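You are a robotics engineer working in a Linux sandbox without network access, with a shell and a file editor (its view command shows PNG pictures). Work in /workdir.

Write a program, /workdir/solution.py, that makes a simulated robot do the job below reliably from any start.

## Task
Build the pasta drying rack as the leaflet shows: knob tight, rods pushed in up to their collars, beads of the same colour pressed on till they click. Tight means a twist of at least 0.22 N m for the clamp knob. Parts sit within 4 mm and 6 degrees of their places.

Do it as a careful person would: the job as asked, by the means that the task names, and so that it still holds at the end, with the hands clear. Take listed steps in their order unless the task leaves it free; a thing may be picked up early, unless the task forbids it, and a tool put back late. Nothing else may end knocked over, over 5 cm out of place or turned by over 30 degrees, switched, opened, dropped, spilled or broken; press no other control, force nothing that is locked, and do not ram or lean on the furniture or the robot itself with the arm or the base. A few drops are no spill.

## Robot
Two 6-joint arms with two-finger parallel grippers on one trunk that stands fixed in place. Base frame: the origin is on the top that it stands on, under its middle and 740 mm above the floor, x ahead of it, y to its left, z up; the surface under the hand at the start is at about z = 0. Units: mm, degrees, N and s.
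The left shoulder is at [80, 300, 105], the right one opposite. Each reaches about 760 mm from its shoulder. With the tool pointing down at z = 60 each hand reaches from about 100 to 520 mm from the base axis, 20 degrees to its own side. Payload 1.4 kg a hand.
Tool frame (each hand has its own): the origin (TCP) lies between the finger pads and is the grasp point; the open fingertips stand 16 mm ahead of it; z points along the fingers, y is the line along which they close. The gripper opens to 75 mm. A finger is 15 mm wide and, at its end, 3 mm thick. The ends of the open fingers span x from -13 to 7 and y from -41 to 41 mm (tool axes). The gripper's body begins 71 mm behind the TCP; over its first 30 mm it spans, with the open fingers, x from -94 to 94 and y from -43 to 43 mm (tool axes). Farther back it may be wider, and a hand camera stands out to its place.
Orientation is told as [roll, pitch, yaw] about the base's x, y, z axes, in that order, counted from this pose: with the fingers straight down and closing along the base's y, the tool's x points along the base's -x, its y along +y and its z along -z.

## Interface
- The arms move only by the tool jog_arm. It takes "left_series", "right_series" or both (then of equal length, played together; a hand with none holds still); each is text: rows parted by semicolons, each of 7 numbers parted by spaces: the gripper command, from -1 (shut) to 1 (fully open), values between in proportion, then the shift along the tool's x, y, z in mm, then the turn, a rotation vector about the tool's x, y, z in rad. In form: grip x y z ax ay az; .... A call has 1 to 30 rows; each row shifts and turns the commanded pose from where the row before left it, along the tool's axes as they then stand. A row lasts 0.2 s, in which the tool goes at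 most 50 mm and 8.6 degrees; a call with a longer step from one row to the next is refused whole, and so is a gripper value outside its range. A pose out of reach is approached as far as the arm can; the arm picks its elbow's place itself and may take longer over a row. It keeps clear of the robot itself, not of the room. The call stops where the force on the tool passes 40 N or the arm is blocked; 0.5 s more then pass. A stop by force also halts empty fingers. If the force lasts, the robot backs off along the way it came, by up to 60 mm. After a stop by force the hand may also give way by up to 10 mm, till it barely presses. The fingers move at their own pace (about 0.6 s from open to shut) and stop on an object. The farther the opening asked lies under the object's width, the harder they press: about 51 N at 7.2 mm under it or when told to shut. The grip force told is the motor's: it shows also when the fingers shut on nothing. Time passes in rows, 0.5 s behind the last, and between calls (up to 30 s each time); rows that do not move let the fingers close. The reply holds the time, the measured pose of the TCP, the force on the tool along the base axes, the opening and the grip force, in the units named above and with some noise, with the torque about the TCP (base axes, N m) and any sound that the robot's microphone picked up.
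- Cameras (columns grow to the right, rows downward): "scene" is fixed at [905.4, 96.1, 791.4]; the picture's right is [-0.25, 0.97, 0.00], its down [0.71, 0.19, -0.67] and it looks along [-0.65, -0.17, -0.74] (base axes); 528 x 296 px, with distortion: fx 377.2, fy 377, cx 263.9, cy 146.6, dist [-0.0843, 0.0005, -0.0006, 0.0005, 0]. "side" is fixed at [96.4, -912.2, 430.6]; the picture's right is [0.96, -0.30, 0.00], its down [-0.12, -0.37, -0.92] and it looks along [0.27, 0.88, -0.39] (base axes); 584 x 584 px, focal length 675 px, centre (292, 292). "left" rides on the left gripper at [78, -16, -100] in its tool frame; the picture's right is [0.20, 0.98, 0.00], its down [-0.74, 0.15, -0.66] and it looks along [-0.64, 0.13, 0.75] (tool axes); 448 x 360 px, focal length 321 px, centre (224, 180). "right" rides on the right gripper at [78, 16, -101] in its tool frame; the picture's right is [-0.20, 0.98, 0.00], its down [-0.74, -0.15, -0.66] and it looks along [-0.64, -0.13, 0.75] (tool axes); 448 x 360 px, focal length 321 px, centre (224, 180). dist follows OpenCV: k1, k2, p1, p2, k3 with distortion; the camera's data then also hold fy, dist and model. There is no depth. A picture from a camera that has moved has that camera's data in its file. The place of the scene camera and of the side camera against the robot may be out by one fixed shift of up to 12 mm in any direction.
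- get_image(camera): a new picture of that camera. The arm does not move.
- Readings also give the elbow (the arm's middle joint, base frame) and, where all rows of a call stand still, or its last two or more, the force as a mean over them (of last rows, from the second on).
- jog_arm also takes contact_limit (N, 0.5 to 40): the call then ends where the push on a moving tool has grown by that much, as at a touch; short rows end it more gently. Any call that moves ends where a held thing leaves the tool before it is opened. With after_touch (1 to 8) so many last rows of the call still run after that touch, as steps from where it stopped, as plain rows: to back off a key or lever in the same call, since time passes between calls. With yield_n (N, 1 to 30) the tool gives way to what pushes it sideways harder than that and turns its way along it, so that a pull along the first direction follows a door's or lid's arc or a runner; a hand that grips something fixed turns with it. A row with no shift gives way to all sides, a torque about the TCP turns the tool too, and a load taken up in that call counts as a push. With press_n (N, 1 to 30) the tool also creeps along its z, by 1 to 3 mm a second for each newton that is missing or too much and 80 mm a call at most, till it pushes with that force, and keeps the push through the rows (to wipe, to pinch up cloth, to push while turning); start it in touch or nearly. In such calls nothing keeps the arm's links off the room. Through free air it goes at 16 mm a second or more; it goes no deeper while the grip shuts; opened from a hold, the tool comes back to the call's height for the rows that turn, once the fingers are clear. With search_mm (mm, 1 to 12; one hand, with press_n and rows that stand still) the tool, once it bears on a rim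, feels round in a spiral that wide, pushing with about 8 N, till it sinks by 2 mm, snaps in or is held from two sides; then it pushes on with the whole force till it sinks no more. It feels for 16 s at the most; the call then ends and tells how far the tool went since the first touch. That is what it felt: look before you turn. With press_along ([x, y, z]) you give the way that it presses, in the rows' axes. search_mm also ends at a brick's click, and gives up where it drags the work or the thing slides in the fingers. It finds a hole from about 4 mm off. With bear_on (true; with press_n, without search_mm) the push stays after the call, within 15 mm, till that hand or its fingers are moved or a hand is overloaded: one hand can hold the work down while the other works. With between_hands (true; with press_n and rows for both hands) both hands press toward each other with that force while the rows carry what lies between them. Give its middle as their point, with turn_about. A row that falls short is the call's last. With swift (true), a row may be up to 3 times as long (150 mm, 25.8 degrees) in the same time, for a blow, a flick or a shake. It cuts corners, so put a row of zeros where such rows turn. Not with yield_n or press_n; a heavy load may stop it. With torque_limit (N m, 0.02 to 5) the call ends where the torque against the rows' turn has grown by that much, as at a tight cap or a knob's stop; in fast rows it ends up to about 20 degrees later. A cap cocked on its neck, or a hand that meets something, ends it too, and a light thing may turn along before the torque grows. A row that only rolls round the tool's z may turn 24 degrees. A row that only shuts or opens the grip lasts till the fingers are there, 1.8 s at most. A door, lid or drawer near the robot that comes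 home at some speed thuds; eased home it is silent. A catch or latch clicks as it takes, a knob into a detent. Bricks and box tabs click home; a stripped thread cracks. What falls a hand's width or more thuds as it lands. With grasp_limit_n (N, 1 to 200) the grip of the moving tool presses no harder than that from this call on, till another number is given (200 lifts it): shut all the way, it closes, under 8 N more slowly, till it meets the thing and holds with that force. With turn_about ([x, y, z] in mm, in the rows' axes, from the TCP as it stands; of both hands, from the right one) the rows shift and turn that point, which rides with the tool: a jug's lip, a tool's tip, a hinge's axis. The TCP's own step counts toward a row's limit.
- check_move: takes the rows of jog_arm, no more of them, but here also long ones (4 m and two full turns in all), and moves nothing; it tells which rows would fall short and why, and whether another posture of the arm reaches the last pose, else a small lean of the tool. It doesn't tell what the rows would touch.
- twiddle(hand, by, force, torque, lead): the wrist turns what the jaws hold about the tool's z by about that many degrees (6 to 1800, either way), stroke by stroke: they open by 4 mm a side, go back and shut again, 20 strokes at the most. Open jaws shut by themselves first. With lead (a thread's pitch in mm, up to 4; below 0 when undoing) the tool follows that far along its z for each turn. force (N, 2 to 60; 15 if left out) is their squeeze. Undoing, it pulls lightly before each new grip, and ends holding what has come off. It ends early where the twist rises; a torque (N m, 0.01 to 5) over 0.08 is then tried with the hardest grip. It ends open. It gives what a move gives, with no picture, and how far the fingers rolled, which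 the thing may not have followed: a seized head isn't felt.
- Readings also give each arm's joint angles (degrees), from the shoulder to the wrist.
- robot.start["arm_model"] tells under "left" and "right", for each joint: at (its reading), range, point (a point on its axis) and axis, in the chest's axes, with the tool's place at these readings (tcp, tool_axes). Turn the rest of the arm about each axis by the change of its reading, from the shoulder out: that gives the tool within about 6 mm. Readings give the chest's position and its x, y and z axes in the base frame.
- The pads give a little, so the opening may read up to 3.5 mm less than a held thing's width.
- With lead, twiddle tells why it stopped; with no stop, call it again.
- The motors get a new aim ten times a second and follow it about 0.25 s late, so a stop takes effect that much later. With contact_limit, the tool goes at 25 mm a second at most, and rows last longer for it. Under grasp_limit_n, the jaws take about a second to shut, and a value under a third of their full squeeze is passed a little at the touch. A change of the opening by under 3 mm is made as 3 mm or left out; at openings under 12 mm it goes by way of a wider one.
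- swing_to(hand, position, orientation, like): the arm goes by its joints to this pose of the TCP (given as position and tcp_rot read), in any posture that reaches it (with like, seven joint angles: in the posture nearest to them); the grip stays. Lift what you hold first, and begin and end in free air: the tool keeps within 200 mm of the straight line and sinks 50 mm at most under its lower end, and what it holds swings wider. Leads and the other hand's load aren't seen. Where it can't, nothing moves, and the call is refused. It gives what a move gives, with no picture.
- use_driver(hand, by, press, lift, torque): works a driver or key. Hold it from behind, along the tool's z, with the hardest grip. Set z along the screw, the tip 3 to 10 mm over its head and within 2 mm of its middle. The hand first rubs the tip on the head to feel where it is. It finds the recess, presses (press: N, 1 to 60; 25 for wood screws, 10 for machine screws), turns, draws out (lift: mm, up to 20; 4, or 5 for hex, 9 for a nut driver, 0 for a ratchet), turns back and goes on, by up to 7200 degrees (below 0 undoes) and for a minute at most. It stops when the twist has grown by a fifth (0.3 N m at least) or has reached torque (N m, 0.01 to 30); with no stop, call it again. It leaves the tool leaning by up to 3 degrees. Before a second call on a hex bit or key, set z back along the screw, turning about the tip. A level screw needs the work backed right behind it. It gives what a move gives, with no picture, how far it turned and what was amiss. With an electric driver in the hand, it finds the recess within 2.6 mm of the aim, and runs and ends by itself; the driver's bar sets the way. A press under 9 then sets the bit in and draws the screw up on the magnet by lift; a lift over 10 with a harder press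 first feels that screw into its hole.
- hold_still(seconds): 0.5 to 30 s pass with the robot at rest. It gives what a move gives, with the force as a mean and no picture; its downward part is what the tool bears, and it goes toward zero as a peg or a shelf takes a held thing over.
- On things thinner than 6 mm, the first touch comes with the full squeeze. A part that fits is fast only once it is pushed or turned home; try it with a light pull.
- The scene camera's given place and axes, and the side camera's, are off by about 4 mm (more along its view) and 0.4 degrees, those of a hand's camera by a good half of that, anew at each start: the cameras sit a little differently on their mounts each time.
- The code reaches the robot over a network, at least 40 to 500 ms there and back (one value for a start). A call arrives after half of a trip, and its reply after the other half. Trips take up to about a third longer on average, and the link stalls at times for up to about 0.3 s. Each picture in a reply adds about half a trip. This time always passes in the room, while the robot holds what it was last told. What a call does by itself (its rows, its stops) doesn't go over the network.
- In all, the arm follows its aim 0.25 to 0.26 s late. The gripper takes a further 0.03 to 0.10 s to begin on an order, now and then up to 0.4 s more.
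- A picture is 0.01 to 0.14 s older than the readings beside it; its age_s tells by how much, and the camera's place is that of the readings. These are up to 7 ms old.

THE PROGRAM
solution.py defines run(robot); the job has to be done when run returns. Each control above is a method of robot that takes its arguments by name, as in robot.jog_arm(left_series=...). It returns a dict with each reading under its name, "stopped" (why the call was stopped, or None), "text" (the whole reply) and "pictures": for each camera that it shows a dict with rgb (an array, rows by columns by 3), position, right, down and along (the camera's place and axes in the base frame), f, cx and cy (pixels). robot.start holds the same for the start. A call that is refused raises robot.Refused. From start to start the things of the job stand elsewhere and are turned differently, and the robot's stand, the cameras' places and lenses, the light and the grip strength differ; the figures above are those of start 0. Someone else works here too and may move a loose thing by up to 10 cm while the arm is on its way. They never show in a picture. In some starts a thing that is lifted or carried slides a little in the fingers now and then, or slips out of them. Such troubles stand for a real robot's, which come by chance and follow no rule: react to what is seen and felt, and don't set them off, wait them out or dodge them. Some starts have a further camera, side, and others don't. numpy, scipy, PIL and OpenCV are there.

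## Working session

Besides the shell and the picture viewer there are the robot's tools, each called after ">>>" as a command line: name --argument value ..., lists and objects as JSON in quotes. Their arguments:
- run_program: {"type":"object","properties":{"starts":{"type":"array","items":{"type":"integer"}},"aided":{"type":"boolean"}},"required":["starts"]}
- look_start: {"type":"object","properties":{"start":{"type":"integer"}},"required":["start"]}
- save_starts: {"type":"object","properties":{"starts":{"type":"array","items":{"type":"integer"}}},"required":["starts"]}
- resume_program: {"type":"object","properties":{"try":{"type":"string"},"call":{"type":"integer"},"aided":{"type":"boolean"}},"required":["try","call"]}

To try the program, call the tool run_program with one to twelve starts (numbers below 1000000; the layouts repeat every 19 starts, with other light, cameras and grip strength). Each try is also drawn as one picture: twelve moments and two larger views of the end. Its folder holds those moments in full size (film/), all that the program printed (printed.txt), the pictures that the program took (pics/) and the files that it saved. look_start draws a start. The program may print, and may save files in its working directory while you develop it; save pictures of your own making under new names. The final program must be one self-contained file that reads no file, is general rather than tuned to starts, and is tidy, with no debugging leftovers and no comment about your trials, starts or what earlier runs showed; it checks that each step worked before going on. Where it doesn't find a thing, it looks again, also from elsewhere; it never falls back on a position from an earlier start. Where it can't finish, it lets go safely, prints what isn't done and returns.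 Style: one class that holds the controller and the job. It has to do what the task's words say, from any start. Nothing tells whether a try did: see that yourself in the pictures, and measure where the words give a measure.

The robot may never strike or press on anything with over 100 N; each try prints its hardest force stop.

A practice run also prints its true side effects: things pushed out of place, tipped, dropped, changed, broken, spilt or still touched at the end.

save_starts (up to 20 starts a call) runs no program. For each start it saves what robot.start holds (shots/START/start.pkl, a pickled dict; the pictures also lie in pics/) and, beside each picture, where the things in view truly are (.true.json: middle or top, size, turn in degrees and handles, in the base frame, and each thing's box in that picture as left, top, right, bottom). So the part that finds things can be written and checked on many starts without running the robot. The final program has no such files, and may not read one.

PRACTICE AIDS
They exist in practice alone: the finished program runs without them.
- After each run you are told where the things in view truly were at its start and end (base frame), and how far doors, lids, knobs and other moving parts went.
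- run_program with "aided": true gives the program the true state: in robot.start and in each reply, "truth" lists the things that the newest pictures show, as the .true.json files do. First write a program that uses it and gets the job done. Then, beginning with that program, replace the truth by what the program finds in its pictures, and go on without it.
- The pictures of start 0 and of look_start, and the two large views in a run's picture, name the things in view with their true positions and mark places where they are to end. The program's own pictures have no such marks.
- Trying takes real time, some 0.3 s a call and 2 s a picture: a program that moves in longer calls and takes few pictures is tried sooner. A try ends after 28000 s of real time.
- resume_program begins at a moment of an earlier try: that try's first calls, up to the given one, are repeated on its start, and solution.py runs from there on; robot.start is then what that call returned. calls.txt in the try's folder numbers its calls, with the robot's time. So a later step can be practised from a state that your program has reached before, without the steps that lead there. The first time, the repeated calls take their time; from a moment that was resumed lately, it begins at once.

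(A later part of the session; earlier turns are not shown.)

View /workdir/v/a.png

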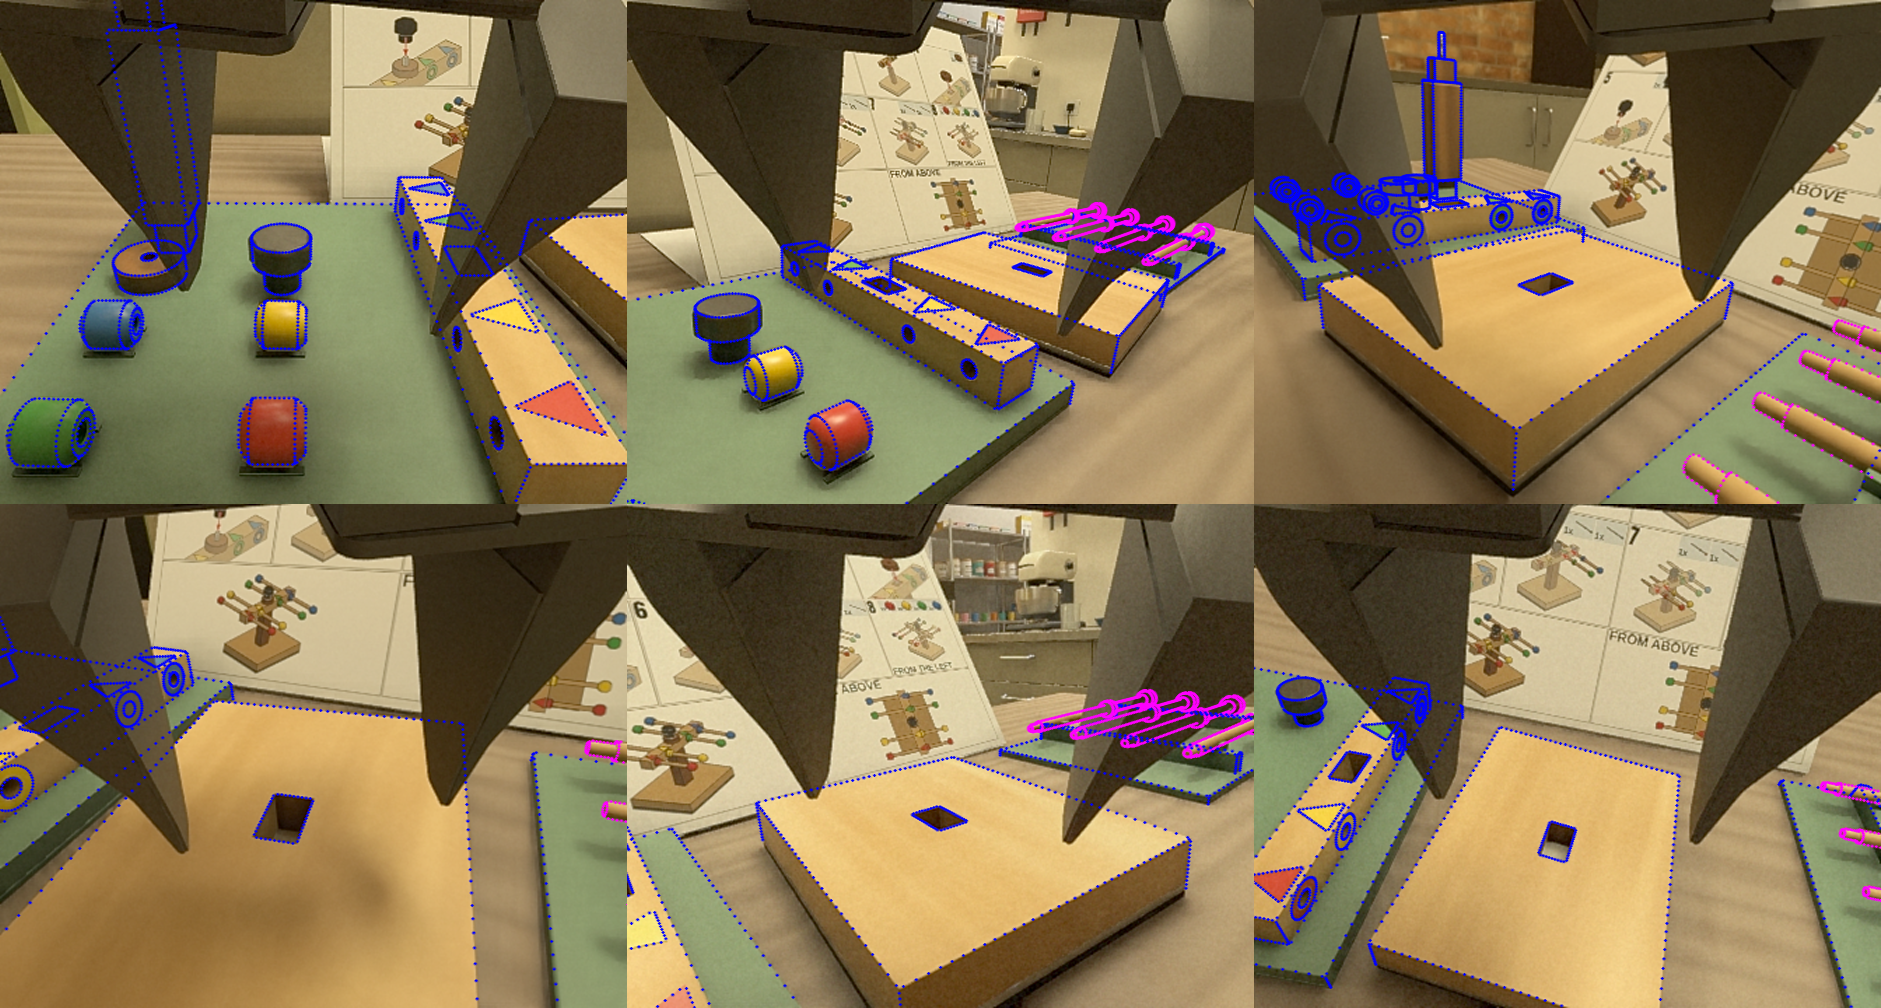

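```bash
cd /workdir && ls -la . src && cat src/a_geom.py
```

```text
.:
total 949496
drwxr-xr-x  8 agent agent      4096 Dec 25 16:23 .
drwxr-xr-x 22 root  root       4096 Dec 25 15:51 ..
-rw-r--r--  1 agent agent 970655840 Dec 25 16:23 ba.pkl
-rw-r--r--  1 agent agent     28312 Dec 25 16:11 cal5.pkl
-rw-r--r--  1 agent agent   1459126 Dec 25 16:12 cal5b.pkl
-rw-r--r--  1 agent agent      1478 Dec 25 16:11 dev.py
-rw-r--r--  1 agent agent      1885 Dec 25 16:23 dims.json
-rw-r--r--  1 agent agent      1493 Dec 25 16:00 ex1.py
-rw-r--r--  1 agent agent       958 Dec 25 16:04 ex2.py
-rw-r--r--  1 agent agent      1502 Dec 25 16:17 ex3.py
-rw-r--r--  1 agent agent      4222 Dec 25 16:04 ex_head.py
-rw-r--r--  1 agent agent      1762 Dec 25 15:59 kin.py
-rw-r--r--  1 agent agent       265 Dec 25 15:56 lib.py
-rw-r--r--  1 agent agent       730 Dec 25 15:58 mont.py
drwxr-xr-x  2 agent agent      4096 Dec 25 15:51 pics
drwxr-xr-x  9 agent agent      4096 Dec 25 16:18 runs
-rw-r--r--  1 agent agent       862 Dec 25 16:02 sh.py
-rw-r--r--  1 agent agent      4280 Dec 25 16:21 shapes_dev.py
drwxr-xr-x 21 agent agent      4096 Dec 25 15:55 shots
-rw-r--r--  1 agent agent      7486 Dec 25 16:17 solution.py
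drwxr-xr-x  2 agent agent      4096 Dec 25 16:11 src
drwxr-xr-x  3 agent agent      4096 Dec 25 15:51 start0
-rw-r--r--  1 agent agent       615 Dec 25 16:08 t1.py
-rw-r--r--  1 agent agent      1297 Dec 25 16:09 t2.py
-rw-r--r--  1 agent agent      2284 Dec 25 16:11 t3.py
-rw-r--r--  1 agent agent      1219 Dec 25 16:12 t4.py
-rw-r--r--  1 agent agent      2452 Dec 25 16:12 t5.py
-rw-r--r--  1 agent agent      1278 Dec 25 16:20 t6.py
-rw-r--r--  1 agent agent       569 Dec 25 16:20 t7.py
-rw-r--r--  1 agent agent      4043 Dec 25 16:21 t8.py
drwxr-xr-x  2 agent agent      4096 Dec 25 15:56 v

src:
total 28
drwxr-xr-x 2 agent agent 4096 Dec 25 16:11 .
drwxr-xr-x 8 agent agent 4096 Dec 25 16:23 ..
-rw-r--r-- 1 agent agent 9985 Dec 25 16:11 a_geom.py
-rw-r--r-- 1 agent agent 6428 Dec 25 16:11 b_vision.py
"""Builds the pasta drying rack: post, beam, disc, knob, four rods and four beads."""
from types import SimpleNamespace

import cv2
import numpy as np
from scipy.optimize import least_squares
from scipy.spatial import ConvexHull
from scipy.spatial.transform import Rotation

X, Y, Z = np.eye(3)
TOOL_DOWN = np.diag([-1.0, 1.0, -1.0])
PAINTS = ("any", "tray", "wood", "brown", "dark", "red", "yellow", "green", "blue")


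# ---------------------------------------------------------------- poses (4 x 4, mm)

def unit(v):
    v = np.asarray(v, float)
    return v / np.maximum(np.linalg.norm(v, axis=-1, keepdims=True), 1e-12)


def rot(vector):
    """Rotation matrix of a rotation vector in radians."""
    return cv2.Rodrigues(np.asarray(vector, float))[0]


def spin(axis, degrees):
    return rot(unit(axis) * np.radians(degrees))


def rotvec(R):
    return Rotation.from_matrix(R).as_rotvec()


def angle(a, b):
    return np.degrees(np.arccos(np.clip(unit(a) @ unit(b), -1, 1)))


def wrap(degrees, period=360.0):
    return (degrees + period / 2) % period - period / 2


def align(a, b):
    """The least rotation that takes direction a to direction b."""
    return spin(np.cross(a, b), angle(a, b))


def pose(p=(0, 0, 0), R=None):
    T = np.eye(4)
    T[:3, 3] = p
    if R is not None:
        T[:3, :3] = R
    return T


def flat(x, y, z, yaw):
    return pose((x, y, z), spin(Z, yaw))


def yaw_of(T):
    return np.degrees(np.arctan2(T[1, 0], T[0, 0]))


def inv(T):
    return pose(-T[:3, :3].T @ T[:3, 3], T[:3, :3].T)


def apply(T, points):
    return np.asarray(points, float) @ T[:3, :3].T + T[:3, 3]


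def nudge(T, step):
    """T shifted and turned along its own axes."""
    return T @ pose(step[:3], rot(step[3:]))


def offset(A, B):
    """The step for which nudge(A, step) is B."""
    D = inv(A) @ B
    return np.r_[D[:3, 3], rotvec(D[:3, :3])]


def shifted(T, v):
    return pose(v) @ T


def turned(T, R, pivot):
    """T turned by R about a point of the base frame."""
    return pose(pivot - R @ pivot, R) @ T


def blend(A, B, share):
    step = rotvec(A[:3, :3].T @ B[:3, :3]) * share
    return pose(A[:3, 3] + share * (B[:3, 3] - A[:3, 3]), A[:3, :3] @ rot(step))


def heading(yaw, lean, roll=0.0):
    """Tool axes with the fingers leaning from straight down toward the compass direction yaw."""
    return spin(Z, yaw) @ spin(Y, -lean) @ spin(X, roll) @ TOOL_DOWN


# ---------------------------------------------------------------- shapes

def new_shape():
    """Convex solids, sharp edges, outlines of round surfaces and painted surface points."""
    return SimpleNamespace(solids=[], edges=np.zeros((0, 16)), rounds=np.zeros((0, 10)), spots=np.zeros((0, 7)))


def add_solid(shape, corners):
    corners = np.asarray(corners, float)
    planes = np.unique(ConvexHull(corners).equations.round(4), axis=0)
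    shape.solids.append(SimpleNamespace(planes=planes, corners=corners))


def add_edge_points(shape, paint, *columns):
    """Columns: point, tangent, the normals of the two faces, the side on which the paint lies."""
    rows = np.hstack(np.broadcast_arrays(*columns))
    shape.edges = np.vstack([shape.edges, np.c_[rows, np.full(len(rows), PAINTS.index(paint))]])


def add_edge(shape, paint, a, b, face_a, face_b, inward):
    a, b = np.asarray(a, float), np.asarray(b, float)
    length = np.linalg.norm(b - a)
    end = min(1.5 / length, 0.2)
    points = a + np.linspace(end, 1 - end, int(np.clip(length / 2, 3, 36)))[:, None] * (b - a)
    add_edge_points(shape, paint, points, unit(b - a), face_a, face_b, inward)


def add_outline(shape, paint, corners, normal, inside=True):
    """A mark or a hole on a flat face; the paint lies inside or outside of it."""
    corners = np.asarray(corners, float)
    for a, b in zip(corners, np.roll(corners, -1, axis=0)):
        across = unit(np.cross(normal, b - a))
        across *= np.sign(across @ (corners.mean(0) - a)) * (1 if inside else -1)
        add_edge(shape, paint, a, b, normal, normal, across)


def add_box(shape, paint, low, high, bottom=True):
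    ends = np.array([low, high], float)
    add_solid(shape, grid(*ends.T))
    for k in range(3):
        i, j = (k + 1) % 3, (k + 2) % 3
        for si, sj in ((0, 0), (0, 1), (1, 0), (1, 1)):
            a, b = ends.copy()
            a[i] = b[i] = ends[si, i]
            a[j] = b[j] = ends[sj, j]
            faces = np.eye(3)[i] * (2 * si - 1), np.eye(3)[j] * (2 * sj - 1)
            if bottom or max(a[2], b[2]) > ends[0, 2]:
                add_edge(shape, paint, a, b, *faces, -faces[0] - faces[1])


def ring(axis, count):
    u = unit(np.cross(axis, X if abs(axis[0]) < 0.9 else Y))
    turn = np.linspace(0, 2 * np.pi, count, endpoint=False)[:, None]
    return np.cos(turn) * u + np.sin(turn) * np.cross(axis, u)


def add_circle(shape, paint, centre, axis, radius, inside=True):
    """A round mark or hole on a flat face whose normal is the axis."""
    out = ring(axis, int(np.clip(4 * radius, 14, 48)))
    add_edge_points(shape, paint, centre + radius * out, np.cross(axis, out), axis, axis, -out if inside else out)


def add_lathe(shape, paint, axis, profile, rims=()):
    """A convex turned body from (place on the axis, radius) pairs; rims are its sharp corners."""
    profile = np.asarray(profile, float)
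    add_solid(shape, np.vstack([z * axis + r * ring(axis, 12) for z, r in profile]))
    steps = np.diff(profile, axis=0)
    normals = np.vstack([(0, -1), unit(np.c_[steps[:, 0], -steps[:, 1]]), (0, 1)])
    for start, step, normal in zip(profile, steps, normals[1:]):
        count = int(np.clip(np.hypot(*step) / 1.5, 1, 40))
        for z, r in start + (np.arange(count)[:, None] + 0.5) / count * step:
            shape.rounds = np.vstack([shape.rounds, np.r_[z * axis, axis, r, normal, PAINTS.index(paint)]])
    for i in rims:
        z, r = profile[i]
        out = ring(axis, int(np.clip(4 * r, 14, 60)))
        faces = [nr * out + nz * axis for nr, nz in normals[i:i + 2]]
        add_edge_points(shape, paint, z * axis + r * out, np.cross(axis, out), *faces, -faces[0] - faces[1])


def add_spots(shape, paint, points, normals):
    rows = np.hstack(np.broadcast_arrays(np.atleast_2d(points), normals))
    shape.spots = np.vstack([shape.spots, np.c_[rows, np.full(len(rows), PAINTS.index(paint))]])


def grid(xs, ys, zs):
    return np.stack(np.meshgrid(xs, ys, zs, indexing="ij"), -1).reshape(-1, 3).astype(float)


def rectangle(half_x, half_y, z):
    return grid([-half_x, half_x], [-half_y, half_y], z)[[0, 1, 3, 2]]


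def visible_edges(shape, eye):
    """Points on the edges that face the eye, the directions out of their paint, and the paints."""
    E = shape.edges
    sight = unit(eye - E[:, :3])
    across = np.cross(E[:, 3:6], sight)
    across *= -np.sign((across * E[:, 12:15]).sum(1, keepdims=True) + 1e-9)
    keep = np.maximum((sight * E[:, 6:9]).sum(1), (sight * E[:, 9:12]).sum(1)) > 0.1
    keep &= np.linalg.norm(across, axis=1) > 0.15
    rows = [np.c_[E[keep, :3], unit(across[keep]), E[keep, 15]]]
    S = shape.rounds
    sight, axis = eye - S[:, :3], S[:, 3:6]
    height = (sight * axis).sum(1)
    side = sight - height[:, None] * axis
    cosine = (S[:, 6] - S[:, 8] * height / S[:, 7]) / np.maximum(np.linalg.norm(side, axis=1), 1e-6)
    keep = np.abs(cosine) < 0.97
    S, axis, side, cosine = S[keep], axis[keep], unit(side[keep]), cosine[keep, None]
    for sign in (1, -1):
        out = cosine * side + sign * np.sqrt(1 - cosine ** 2) * np.cross(axis, side)
        rows.append(np.c_[S[:, :3] + S[:, 6:7] * out, S[:, 7:8] * out + S[:, 8:9] * axis, S[:, 9]])
    rows = np.vstack(rows)
    return rows[:, :3], rows[:, 3:6], rows[:, 6].astype(int)


def hidden(eye, points, blockers):
    """Which points lie behind one of the blockers, given as (shape, pose, margin)."""
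    result = np.zeros(len(points), bool)
    for shape, T, margin in blockers:
        back = inv(T)
        start, rays = apply(back, eye), (points - eye) @ T[:3, :3]
        for solid in shape.solids:
            height = solid.planes[:, :3] @ start + solid.planes[:, 3] - margin
            slope = rays @ solid.planes[:, :3].T
            slope[np.abs(slope) < 1e-9] = 1e-9
            cross = -height / slope
            enter = np.maximum(np.where(slope < 0, cross, 0).max(1), 0)
            leave = np.minimum(np.where(slope > 0, cross, 1).min(1), 1)
            result |= enter < leave
    return result


def distance_to(shape, T, points):
    """About how far the nearest of the points lies outside the shape."""
    local = apply(inv(T), points)
    return min((local @ s.planes[:, :3].T + s.planes[:, 3]).max(1).min() for s in shape.solids)


# ---------------------------------------------------------------- pictures

def project(view, points):
    local = apply(inv(view.T), points)
    depth = np.maximum(local[..., 2:], 1e-3)
    return local[..., :2] / depth * view.f + view.centre


def in_frame(view, pixels, border=2):
    height, width = view.rgb.shape[:2]
    return ((pixels >= border) & (pixels <= (width - 1 - border, height - 1 - border))).all(-1)


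def ray(view, pixel):
    pixel = np.asarray(pixel, float)
    local = np.concatenate([(pixel - view.centre) / view.f, np.ones(pixel.shape[:-1] + (1,))], axis=-1)
    return unit(local @ view.T[:3, :3].T)


def on_level(view, pixel, z):
    """Where the sight line of a pixel meets the level z."""
    sight = ray(view, pixel)
    return view.T[:3, 3] + sight * (z - view.T[2, 3]) / np.minimum(sight[..., 2:], -1e-3)


def sample(image, pixels):
    """Interpolated values of an image at an array of pixel places."""
    places = np.clip(pixels, -9, 9999).astype(np.float32).reshape(-1, 1, 2)
    parts = [cv2.remap(image, places[i:i + 30000], None, cv2.INTER_LINEAR, borderMode=cv2.BORDER_REPLICATE)
             for i in range(0, len(places), 30000)]
    values = np.concatenate(parts) if parts else np.zeros(0, np.float32)
    return values.reshape(pixels.shape[:-1] + image.shape[2:])
```

```bash
cd /workdir && cat src/b_vision.py && cat shapes_dev.py && cat dims.json
```

```text
def ramp(value, low, high):
    return np.clip((value - low) / (high - low), 0, 1)


def paint_maps(rgb, cast):
    """For each paint, how well each pixel agrees with it (0 to 1); cast is the camera's colour error."""
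    smooth = cv2.GaussianBlur(rgb.astype(np.float32), (0, 0), 0.8)
    level = np.log(smooth + 6)
    warm, gold = level[..., 0] - level[..., 1] - cast[0], level[..., 1] - level[..., 2] - cast[1]
    bright = smooth.max(2)
    washed = ramp(bright, 235, 252)
    maps = {
        "any": np.ones_like(warm),
        "tray": ramp(warm, 0.06, -0.02) * ramp(warm, -0.36, -0.26) * ramp(gold, 0.2, 0.32) * ramp(gold, 0.8, 0.66),
        "wood": ramp(gold + 0.25 * washed, 0.52, 0.62) * ramp(gold - 1.5 * warm, 0.05, 0.17)
        * ramp(warm + 0.2 * washed, 0.16, 0.24) * ramp(gold - 2 * warm - 0.15 * washed, 0.5, 0.35),
        "brown": ramp(warm, 0.28, 0.38) * ramp(gold - 1.5 * warm, 0.2, 0.05) * ramp(gold - 0.75 * warm, -0.1, 0.1),
        "dark": ramp(bright, 150, 90) * ramp(warm, -0.04, 0.04) * ramp(warm, 0.34, 0.24) * ramp(gold, 0.62, 0.48),
        "red": ramp(warm, 0.35, 0.55) * ramp(gold - 0.75 * warm, 0.1, -0.05),
        "yellow": ramp(gold - 2 * warm, 0.35, 0.55) * ramp(warm, -0.1, -0.02) * ramp(gold, 0.55, 0.7),
        "green": ramp(warm - 0.5 * gold, -0.44, -0.6) * ramp(warm, -0.08, -0.18),
        "blue": ramp(gold + warm, 0.2, -0.05),
    }
    return np.stack([maps[name] for name in PAINTS], -1).astype(np.float32)


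def prepare(view, cast=(0.0, 0.0)):
    view.smooth = cv2.GaussianBlur(view.rgb.astype(np.float32), (0, 0), 0.6)
    view.paints = paint_maps(view.rgb, cast)
    return view


def paint_at(view, pixels, paints):
    """Agreement of the pixels (one row of them for each entry of paints) with those paints."""
    height, width = view.rgb.shape[:2]
    column = np.clip(np.rint(pixels[..., 0]), 0, width - 1).astype(int)
    row = np.clip(np.rint(pixels[..., 1]), 0, height - 1).astype(int)
    return view.paints[row, column, paints.reshape((-1,) + (1,) * (pixels.ndim - 2))]


def outline(view, shape, T, blockers):
    """The shape's edge points that the view should show, with their pixels and directions."""
    eye = view.T[:3, 3]
    points, planes, paints = visible_edges(shape, apply(inv(T), eye))
    world = apply(T, points)
    pixels = project(view, world)
    keep = in_frame(view, pixels, 4) & ((world - eye) @ view.T[:3, 2] > 20)
    keep[keep] = ~hidden(eye, world[keep], [(shape, T, -0.3), *blockers])
    normals = unit((planes @ T[:3, :3].T @ view.T[:3, :3])[:, :2])
    return SimpleNamespace(points=points[keep], pixels=pixels[keep], normals=normals[keep], paints=paints[keep])


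def edge_profiles(view, edges, reach):
    """Along each edge point's normal: how much each place looks like that edge, and its exact offset."""
    steps = np.arange(-reach - 2, reach + 3)
    line = edges.pixels[:, None] + steps[:, None] * edges.normals[:, None]
    along = edges.normals[:, None, ::-1] * (1.2, -1.2)
    colour = sum(sample(view.smooth, line + k * along) for k in (-1, 0, 1)) / 3
    slope = np.linalg.norm(colour[:, 2:] - colour[:, :-2], axis=2)
    before, middle, after = slope[:, :-2], slope[:, 1:-1], slope[:, 2:]
    peak = (middle >= before) & (middle > after)
    places = steps[2:-2] + np.where(peak, 0.5 * (after - before) / np.maximum(2 * middle - before - after, 1e-3), 0)
    contrast = middle / (colour[:, 2:-2].mean(2) + 30)
    own = paint_at(view, line[:, 2:-2] - 2 * edges.normals[:, None], edges.paints)
    worth = peak * ramp(contrast, 0.05, 0.25) * (0.25 + 0.75 * own) * in_frame(view, line[:, 2:-2])
    return worth, places


def edge_slopes(view, T, edges):
    """How far each edge point moves along its normal, in pixels, for a nudge of the shape."""
    in_view = inv(view.T) @ T
    local = apply(in_view, edges.points)
    n, depth = edges.normals, local[:, 2:]
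    push = np.c_[n, -(n * local[:, :2]).sum(1, keepdims=True) / depth] * view.f / depth @ in_view[:3, :3]
    return np.c_[push, np.cross(edges.points, push)]


def fit_edges(view, shape, start, expected, spread, blockers, reach=8):
    """Fits a shape to the picture's edges, from start on, held to expected by the covariance spread."""
    T, firmness = start, np.linalg.inv(spread + np.diag([1e-4] * 3 + [1e-8] * 3))
    for reach in (reach, max(reach // 2, 3), 3, 2):
        edges = outline(view, shape, T, blockers)
        if len(edges.points) < 10:
            return None
        worth, places = edge_profiles(view, edges, reach + 1)
        slopes, pull = edge_slopes(view, T, edges), offset(T, expected)
        rows, step = np.arange(len(worth)), np.zeros(6)
        for width in np.geomspace(reach * 0.6, max(reach * 0.2, 0.6), 5):
            miss = places - (slopes @ step)[:, None]
            votes = worth / (1 + (miss / width) ** 2) ** 2
            best = votes.argmax(1)
            weight = votes[rows, best] / (0.6 + width) ** 2
            information = slopes.T @ (slopes * weight[:, None])
            step = np.linalg.solve(information + firmness, slopes.T @ (weight * places[rows, best]) + firmness @ pull)
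        T = nudge(T, step)
    support = (worth * np.exp(-(miss / 1.3) ** 2)).max(1)
    return SimpleNamespace(T=T, information=information, match=support.mean(), count=len(support), edges=edges,
                           support=support, miss=miss[rows, best])


def slide_search(view, edges, reach, rolls=(0.0,)):
    """The best turn of the camera (a shift of the picture and a roll) for edges that lie far off."""
    blurred = np.log(cv2.GaussianBlur(view.smooth, (0, 0), 1.5) + 30)
    pick = slice(None, None, max(1, len(edges.points) // 250))
    normals, paints = edges.normals[pick, None], edges.paints[pick]
    rays = ray(view, edges.pixels[pick]) @ view.T[:3, :3]
    shifts = grid(np.arange(-reach, reach + 1, 3), np.arange(-reach, reach + 1, 3), np.radians(rolls) * view.f) / view.f
    turns = Rotation.from_rotvec(shifts).as_matrix()
    local = np.einsum("kji,nj->nki", turns, rays)
    pixels = local[..., :2] / local[..., 2:] * view.f + view.centre
    inner, outer = pixels - 3 * normals, pixels + 3 * normals
    contrast = ramp(np.linalg.norm(sample(blurred, inner) - sample(blurred, outer), axis=2), 0.05, 0.4)
    own = paint_at(view, inner, paints)
    score = (contrast * (0.15 + own) * (1.3 - paint_at(view, outer, paints)) * in_frame(view, pixels)).sum(0)
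    return turns[score.argmax()]

D0=dict(base_h=30,base_x=95,base_y=75,hole_x=13.3,hole_y=9.3,pad=3,tray_h=16,tray_x=120,tray_y=120,rh_h=8,rh_x=100,rh_y=140,
 rail0=-75,rail1=75,rail_w=4,rail_h=24,rail_x=95,
 ten_x=13,ten_y=9,ten_h=24,body_x=18,body_y=13,body_h=132,top_x=13,top_y=9,top_h=157,stud_r=4,stud_h=181,
 beam_x=108,beam_y=15,beam_z=13,bh_x=13.3,bh_y=9.3,s1=42,s2=92,bore=5.5,ring=11,tri_w=10,tri_b=-12,tri_t=12,
 disc_r=18,disc_h=12,disc_hole=4.6,knob_r=16.5,knob_h=30,knob_u=17,neck=10,
 rod_r=5.2,tip_r=4,tip_l=11,col_r=9,col_f=-15,col_b=-21,head_r=11,head_a=-98,head_b=-106,head_c=-112,head_e=6,
 bead_r=10,bead_a=-7,bead_b=5,bead_f=7.5,bead_e=6,bead_hole=4.5,
 f_x0=-4.5,f_x1=-42,f_n0=6.5,f_n1=9,f_t0=3,f_t1=7,f_z=16,f_xt=1)
COL=('red','yellow','green','blue')
def build(name,D,gap=75):
    d=SimpleNamespace(**D); s=new_shape()
    if name=='base':
        add_box(s,'wood',(-d.base_x,-d.base_y,d.pad),(d.base_x,d.base_y,d.base_h),False); add_outline(s,'wood',rectangle(d.hole_x,d.hole_y,d.base_h),Z,False)
    elif name=='tray': add_box(s,'tray',(-d.tray_x,-d.tray_y,0),(d.tray_x,d.tray_y,d.tray_h),False)
    elif name=='holder':
        add_box(s,'tray',(-d.rh_x,-d.rh_y,0),(d.rh_x,d.rh_y,d.rh_h),False)
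        for y in(d.rail0,d.rail1): add_box(s,'tray',(-d.rail_x,y-d.rail_w,d.rh_h),(d.rail_x,y+d.rail_w,d.rail_h),False)
    elif name=='post':
        add_box(s,'brown',(-d.ten_x,-d.ten_y,0),(d.ten_x,d.ten_y,d.ten_h)); add_box(s,'brown',(-d.body_x,-d.body_y,d.ten_h),(d.body_x,d.body_y,d.body_h))
        add_box(s,'brown',(-d.top_x,-d.top_y,d.body_h),(d.top_x,d.top_y,d.top_h),False)
        add_lathe(s,'any',Z,[(d.top_h,d.stud_r),(d.stud_h-1.3,d.stud_r),(d.stud_h,d.stud_r-1)],[2])
    elif name=='beam':
        add_box(s,'wood',(-d.beam_x,-d.beam_y,-d.beam_z),(d.beam_x,d.beam_y,d.beam_z)); add_outline(s,'wood',rectangle(d.bh_x,d.bh_y,d.beam_z),Z,False)
        for c,x in zip(COL,(-d.s2,-d.s1,d.s1,d.s2)):
            add_outline(s,c,[(x-d.tri_w,d.tri_b,d.beam_z),(x+d.tri_w,d.tri_b,d.beam_z),(x,d.tri_t,d.beam_z)],Z)
            add_circle(s,c,np.array([x,-d.beam_y,0]),-Y,d.ring); add_circle(s,'any',np.array([x,-d.beam_y,0]),-Y,d.bore); add_circle(s,'wood',np.array([x,d.beam_y,0]),Y,d.bore,False)
    elif name=='disc':
        add_lathe(s,'brown',Z,[(0,d.disc_r),(d.disc_h,d.disc_r)],[0,1]); add_circle(s,'brown',Z*d.disc_h,Z,d.disc_hole,False)
    elif name=='knob':
        add_lathe(s,'dark',Z,[(0,d.neck),(d.knob_u,d.neck)],[0]); add_lathe(s,'dark',Z,[(d.knob_u,d.knob_r),(d.knob_h,d.knob_r)],[0,1])
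    elif name.endswith('rod'):
        c=name.split()[0]
        add_lathe(s,'wood',Y,[(120-d.tip_l,d.tip_r),(119,d.tip_r),(120,d.tip_r-1)],[2]); add_lathe(s,'wood',Y,[(d.col_f,d.rod_r),(120-d.tip_l,d.rod_r)],[1])
        add_lathe(s,'wood',Y,[(d.head_a,d.rod_r),(d.col_b-2,d.rod_r)])
        add_lathe(s,c,Y,[(d.col_b-2,d.rod_r),(d.col_b,d.col_r),(d.col_f,d.col_r)],[1,2])
        add_lathe(s,c,Y,[(-120,d.head_e*.6),(-118,d.head_e+1.5),(d.head_c,d.head_r),(d.head_b,d.head_r),(d.head_a-2,d.head_e+1.5),(d.head_a,d.rod_r)],[0,1,2,3,4])
    elif name.endswith('bead'):
        c=name.split()[0]
        add_lathe(s,c,Y,[(-11,d.bead_f),(d.bead_a,d.bead_r),(d.bead_b,d.bead_r),(11,d.bead_e)],[0,1,2,3]); add_circle(s,c,-11*Y,-Y,d.bead_hole,False)
    elif name=='fingers':
        for g in(1,-1):
            y=g*gap/2
            add_edge(s,'any',(d.f_x0,y,14),(d.f_x1,y,-35),(0,-g,0),(0,-g,0),X)
            add_edge(s,'any',(d.f_n0,y+g*d.f_t0,14),(d.f_n1,y+g*d.f_t1,-15),X,X,-g*Y)
    return s
NAMES={'pasta rack base':('base',90,0),'pasta rack parts holder':('tray',90,0),'rod holder':('holder',90,0),'pasta rack post':('post',90,4),'pasta rack beam':('beam',90,29),'clamp disc':('disc',0,16),'clamp knob':('knob',0,16)}
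for c in COL: NAMES[c+' drying rod']=(c+' rod',0,29); NAMES[c+' end bead']=(c+' bead',-160,26)
def truth_poses(t): return {NAMES[n][0]:tpose(v,NAMES[n][2],NAMES[n][1]) for n,v in t.items() if n in NAMES}
def hand_shape(gap):
    sh=new_shape()
    for s in(1,-1):
        for rows in (((16,-3,6,2.5),(-15,-27,8.5,7)),((-15,-27,8.5,7),(-47,-55,11,22)),((-47,-94,11,22),(-62,-94,11,22))):
            add_solid(sh,np.vstack([grid([x0,x1],[s*gap/2,s*(gap/2+t)],z) for z,x0,x1,t in rows]))
    add_solid(sh,grid([-90,8],[-45,45],[-85,-55]))
    return sh
{"base_h": 30, "base_x": 95, "base_y": 75, "hole_x": 14.14200916519649, "hole_y": 9.129028930181077, "pad": 3, "tray_h": 15.181081116753909, "tray_x": 120.18032986829672, "tray_y": 120.04518396587521, "rh_h": 6.988234545617485, "rh_x": 99.41048493009684, "rh_y": 139.072135962103, "rail0": -74.85376408657231, "rail1": 74.74263036942303, "rail_w": 4.761175973300654, "rail_h": 23.23459866553454, "rail_x": 94.61881001707154, "ten_x": 12.568570086974365, "ten_y": 9.476705818262, "ten_h": 22.767378550154447, "body_x": 17.08894229156442, "body_y": 12.716401807930557, "body_h": 131.67159243401778, "top_x": 12.390417726656114, "top_y": 7.871978729990599, "top_h": 154.95265501728156, "stud_r": 2.974200977916857, "stud_h": 181.69282610558977, "beam_x": 108.01736553635968, "beam_y": 14.912312403087657, "beam_z": 12.888853600190973, "bh_x": 13.215011474579711, "bh_y": 8.234110587535191, "s1": 41.91736271849003, "s2": 88.10136872435805, "bore": 4.937031897173855, "ring": 11.139552355296122, "tri_w": 10.944315915074249, "tri_b": -11.910870811712396, "tri_t": 12.26142812621654, "disc_r": 18.426867946212234, "disc_h": 12.17342777541684, "disc_hole": 3.9738068862917206, "knob_r": 15.171430657613222, "knob_h": 29.425251986829362, "knob_u": 15.683906092448604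, "neck": 9.672050395874367, "rod_r": 4.9822523337515365, "tip_r": 3.6552609898875805, "tip_l": 12.360003596727505, "col_r": 9.199065687836345, "col_f": -14.620086506337735, "col_b": -22.668140993304192, "head_r": 10.810021012922416, "head_a": -95.54550849245385, "head_b": -103.62695193476335, "head_c": -112.74669829674205, "head_e": 5.060312847699522, "bead_r": 10.54709194626455, "bead_a": -7.597986746075155, "bead_b": 7.37490586125808, "bead_f": 7.360145406931742, "bead_e": 6.264094725762651, "bead_hole": 4.479030233549109, "f_x0": -4.5, "f_x1": -42, "f_n0": 6.5, "f_n1": 9, "f_t0": 3, "f_t1": 7, "f_z": 16, "f_xt": 1}
```

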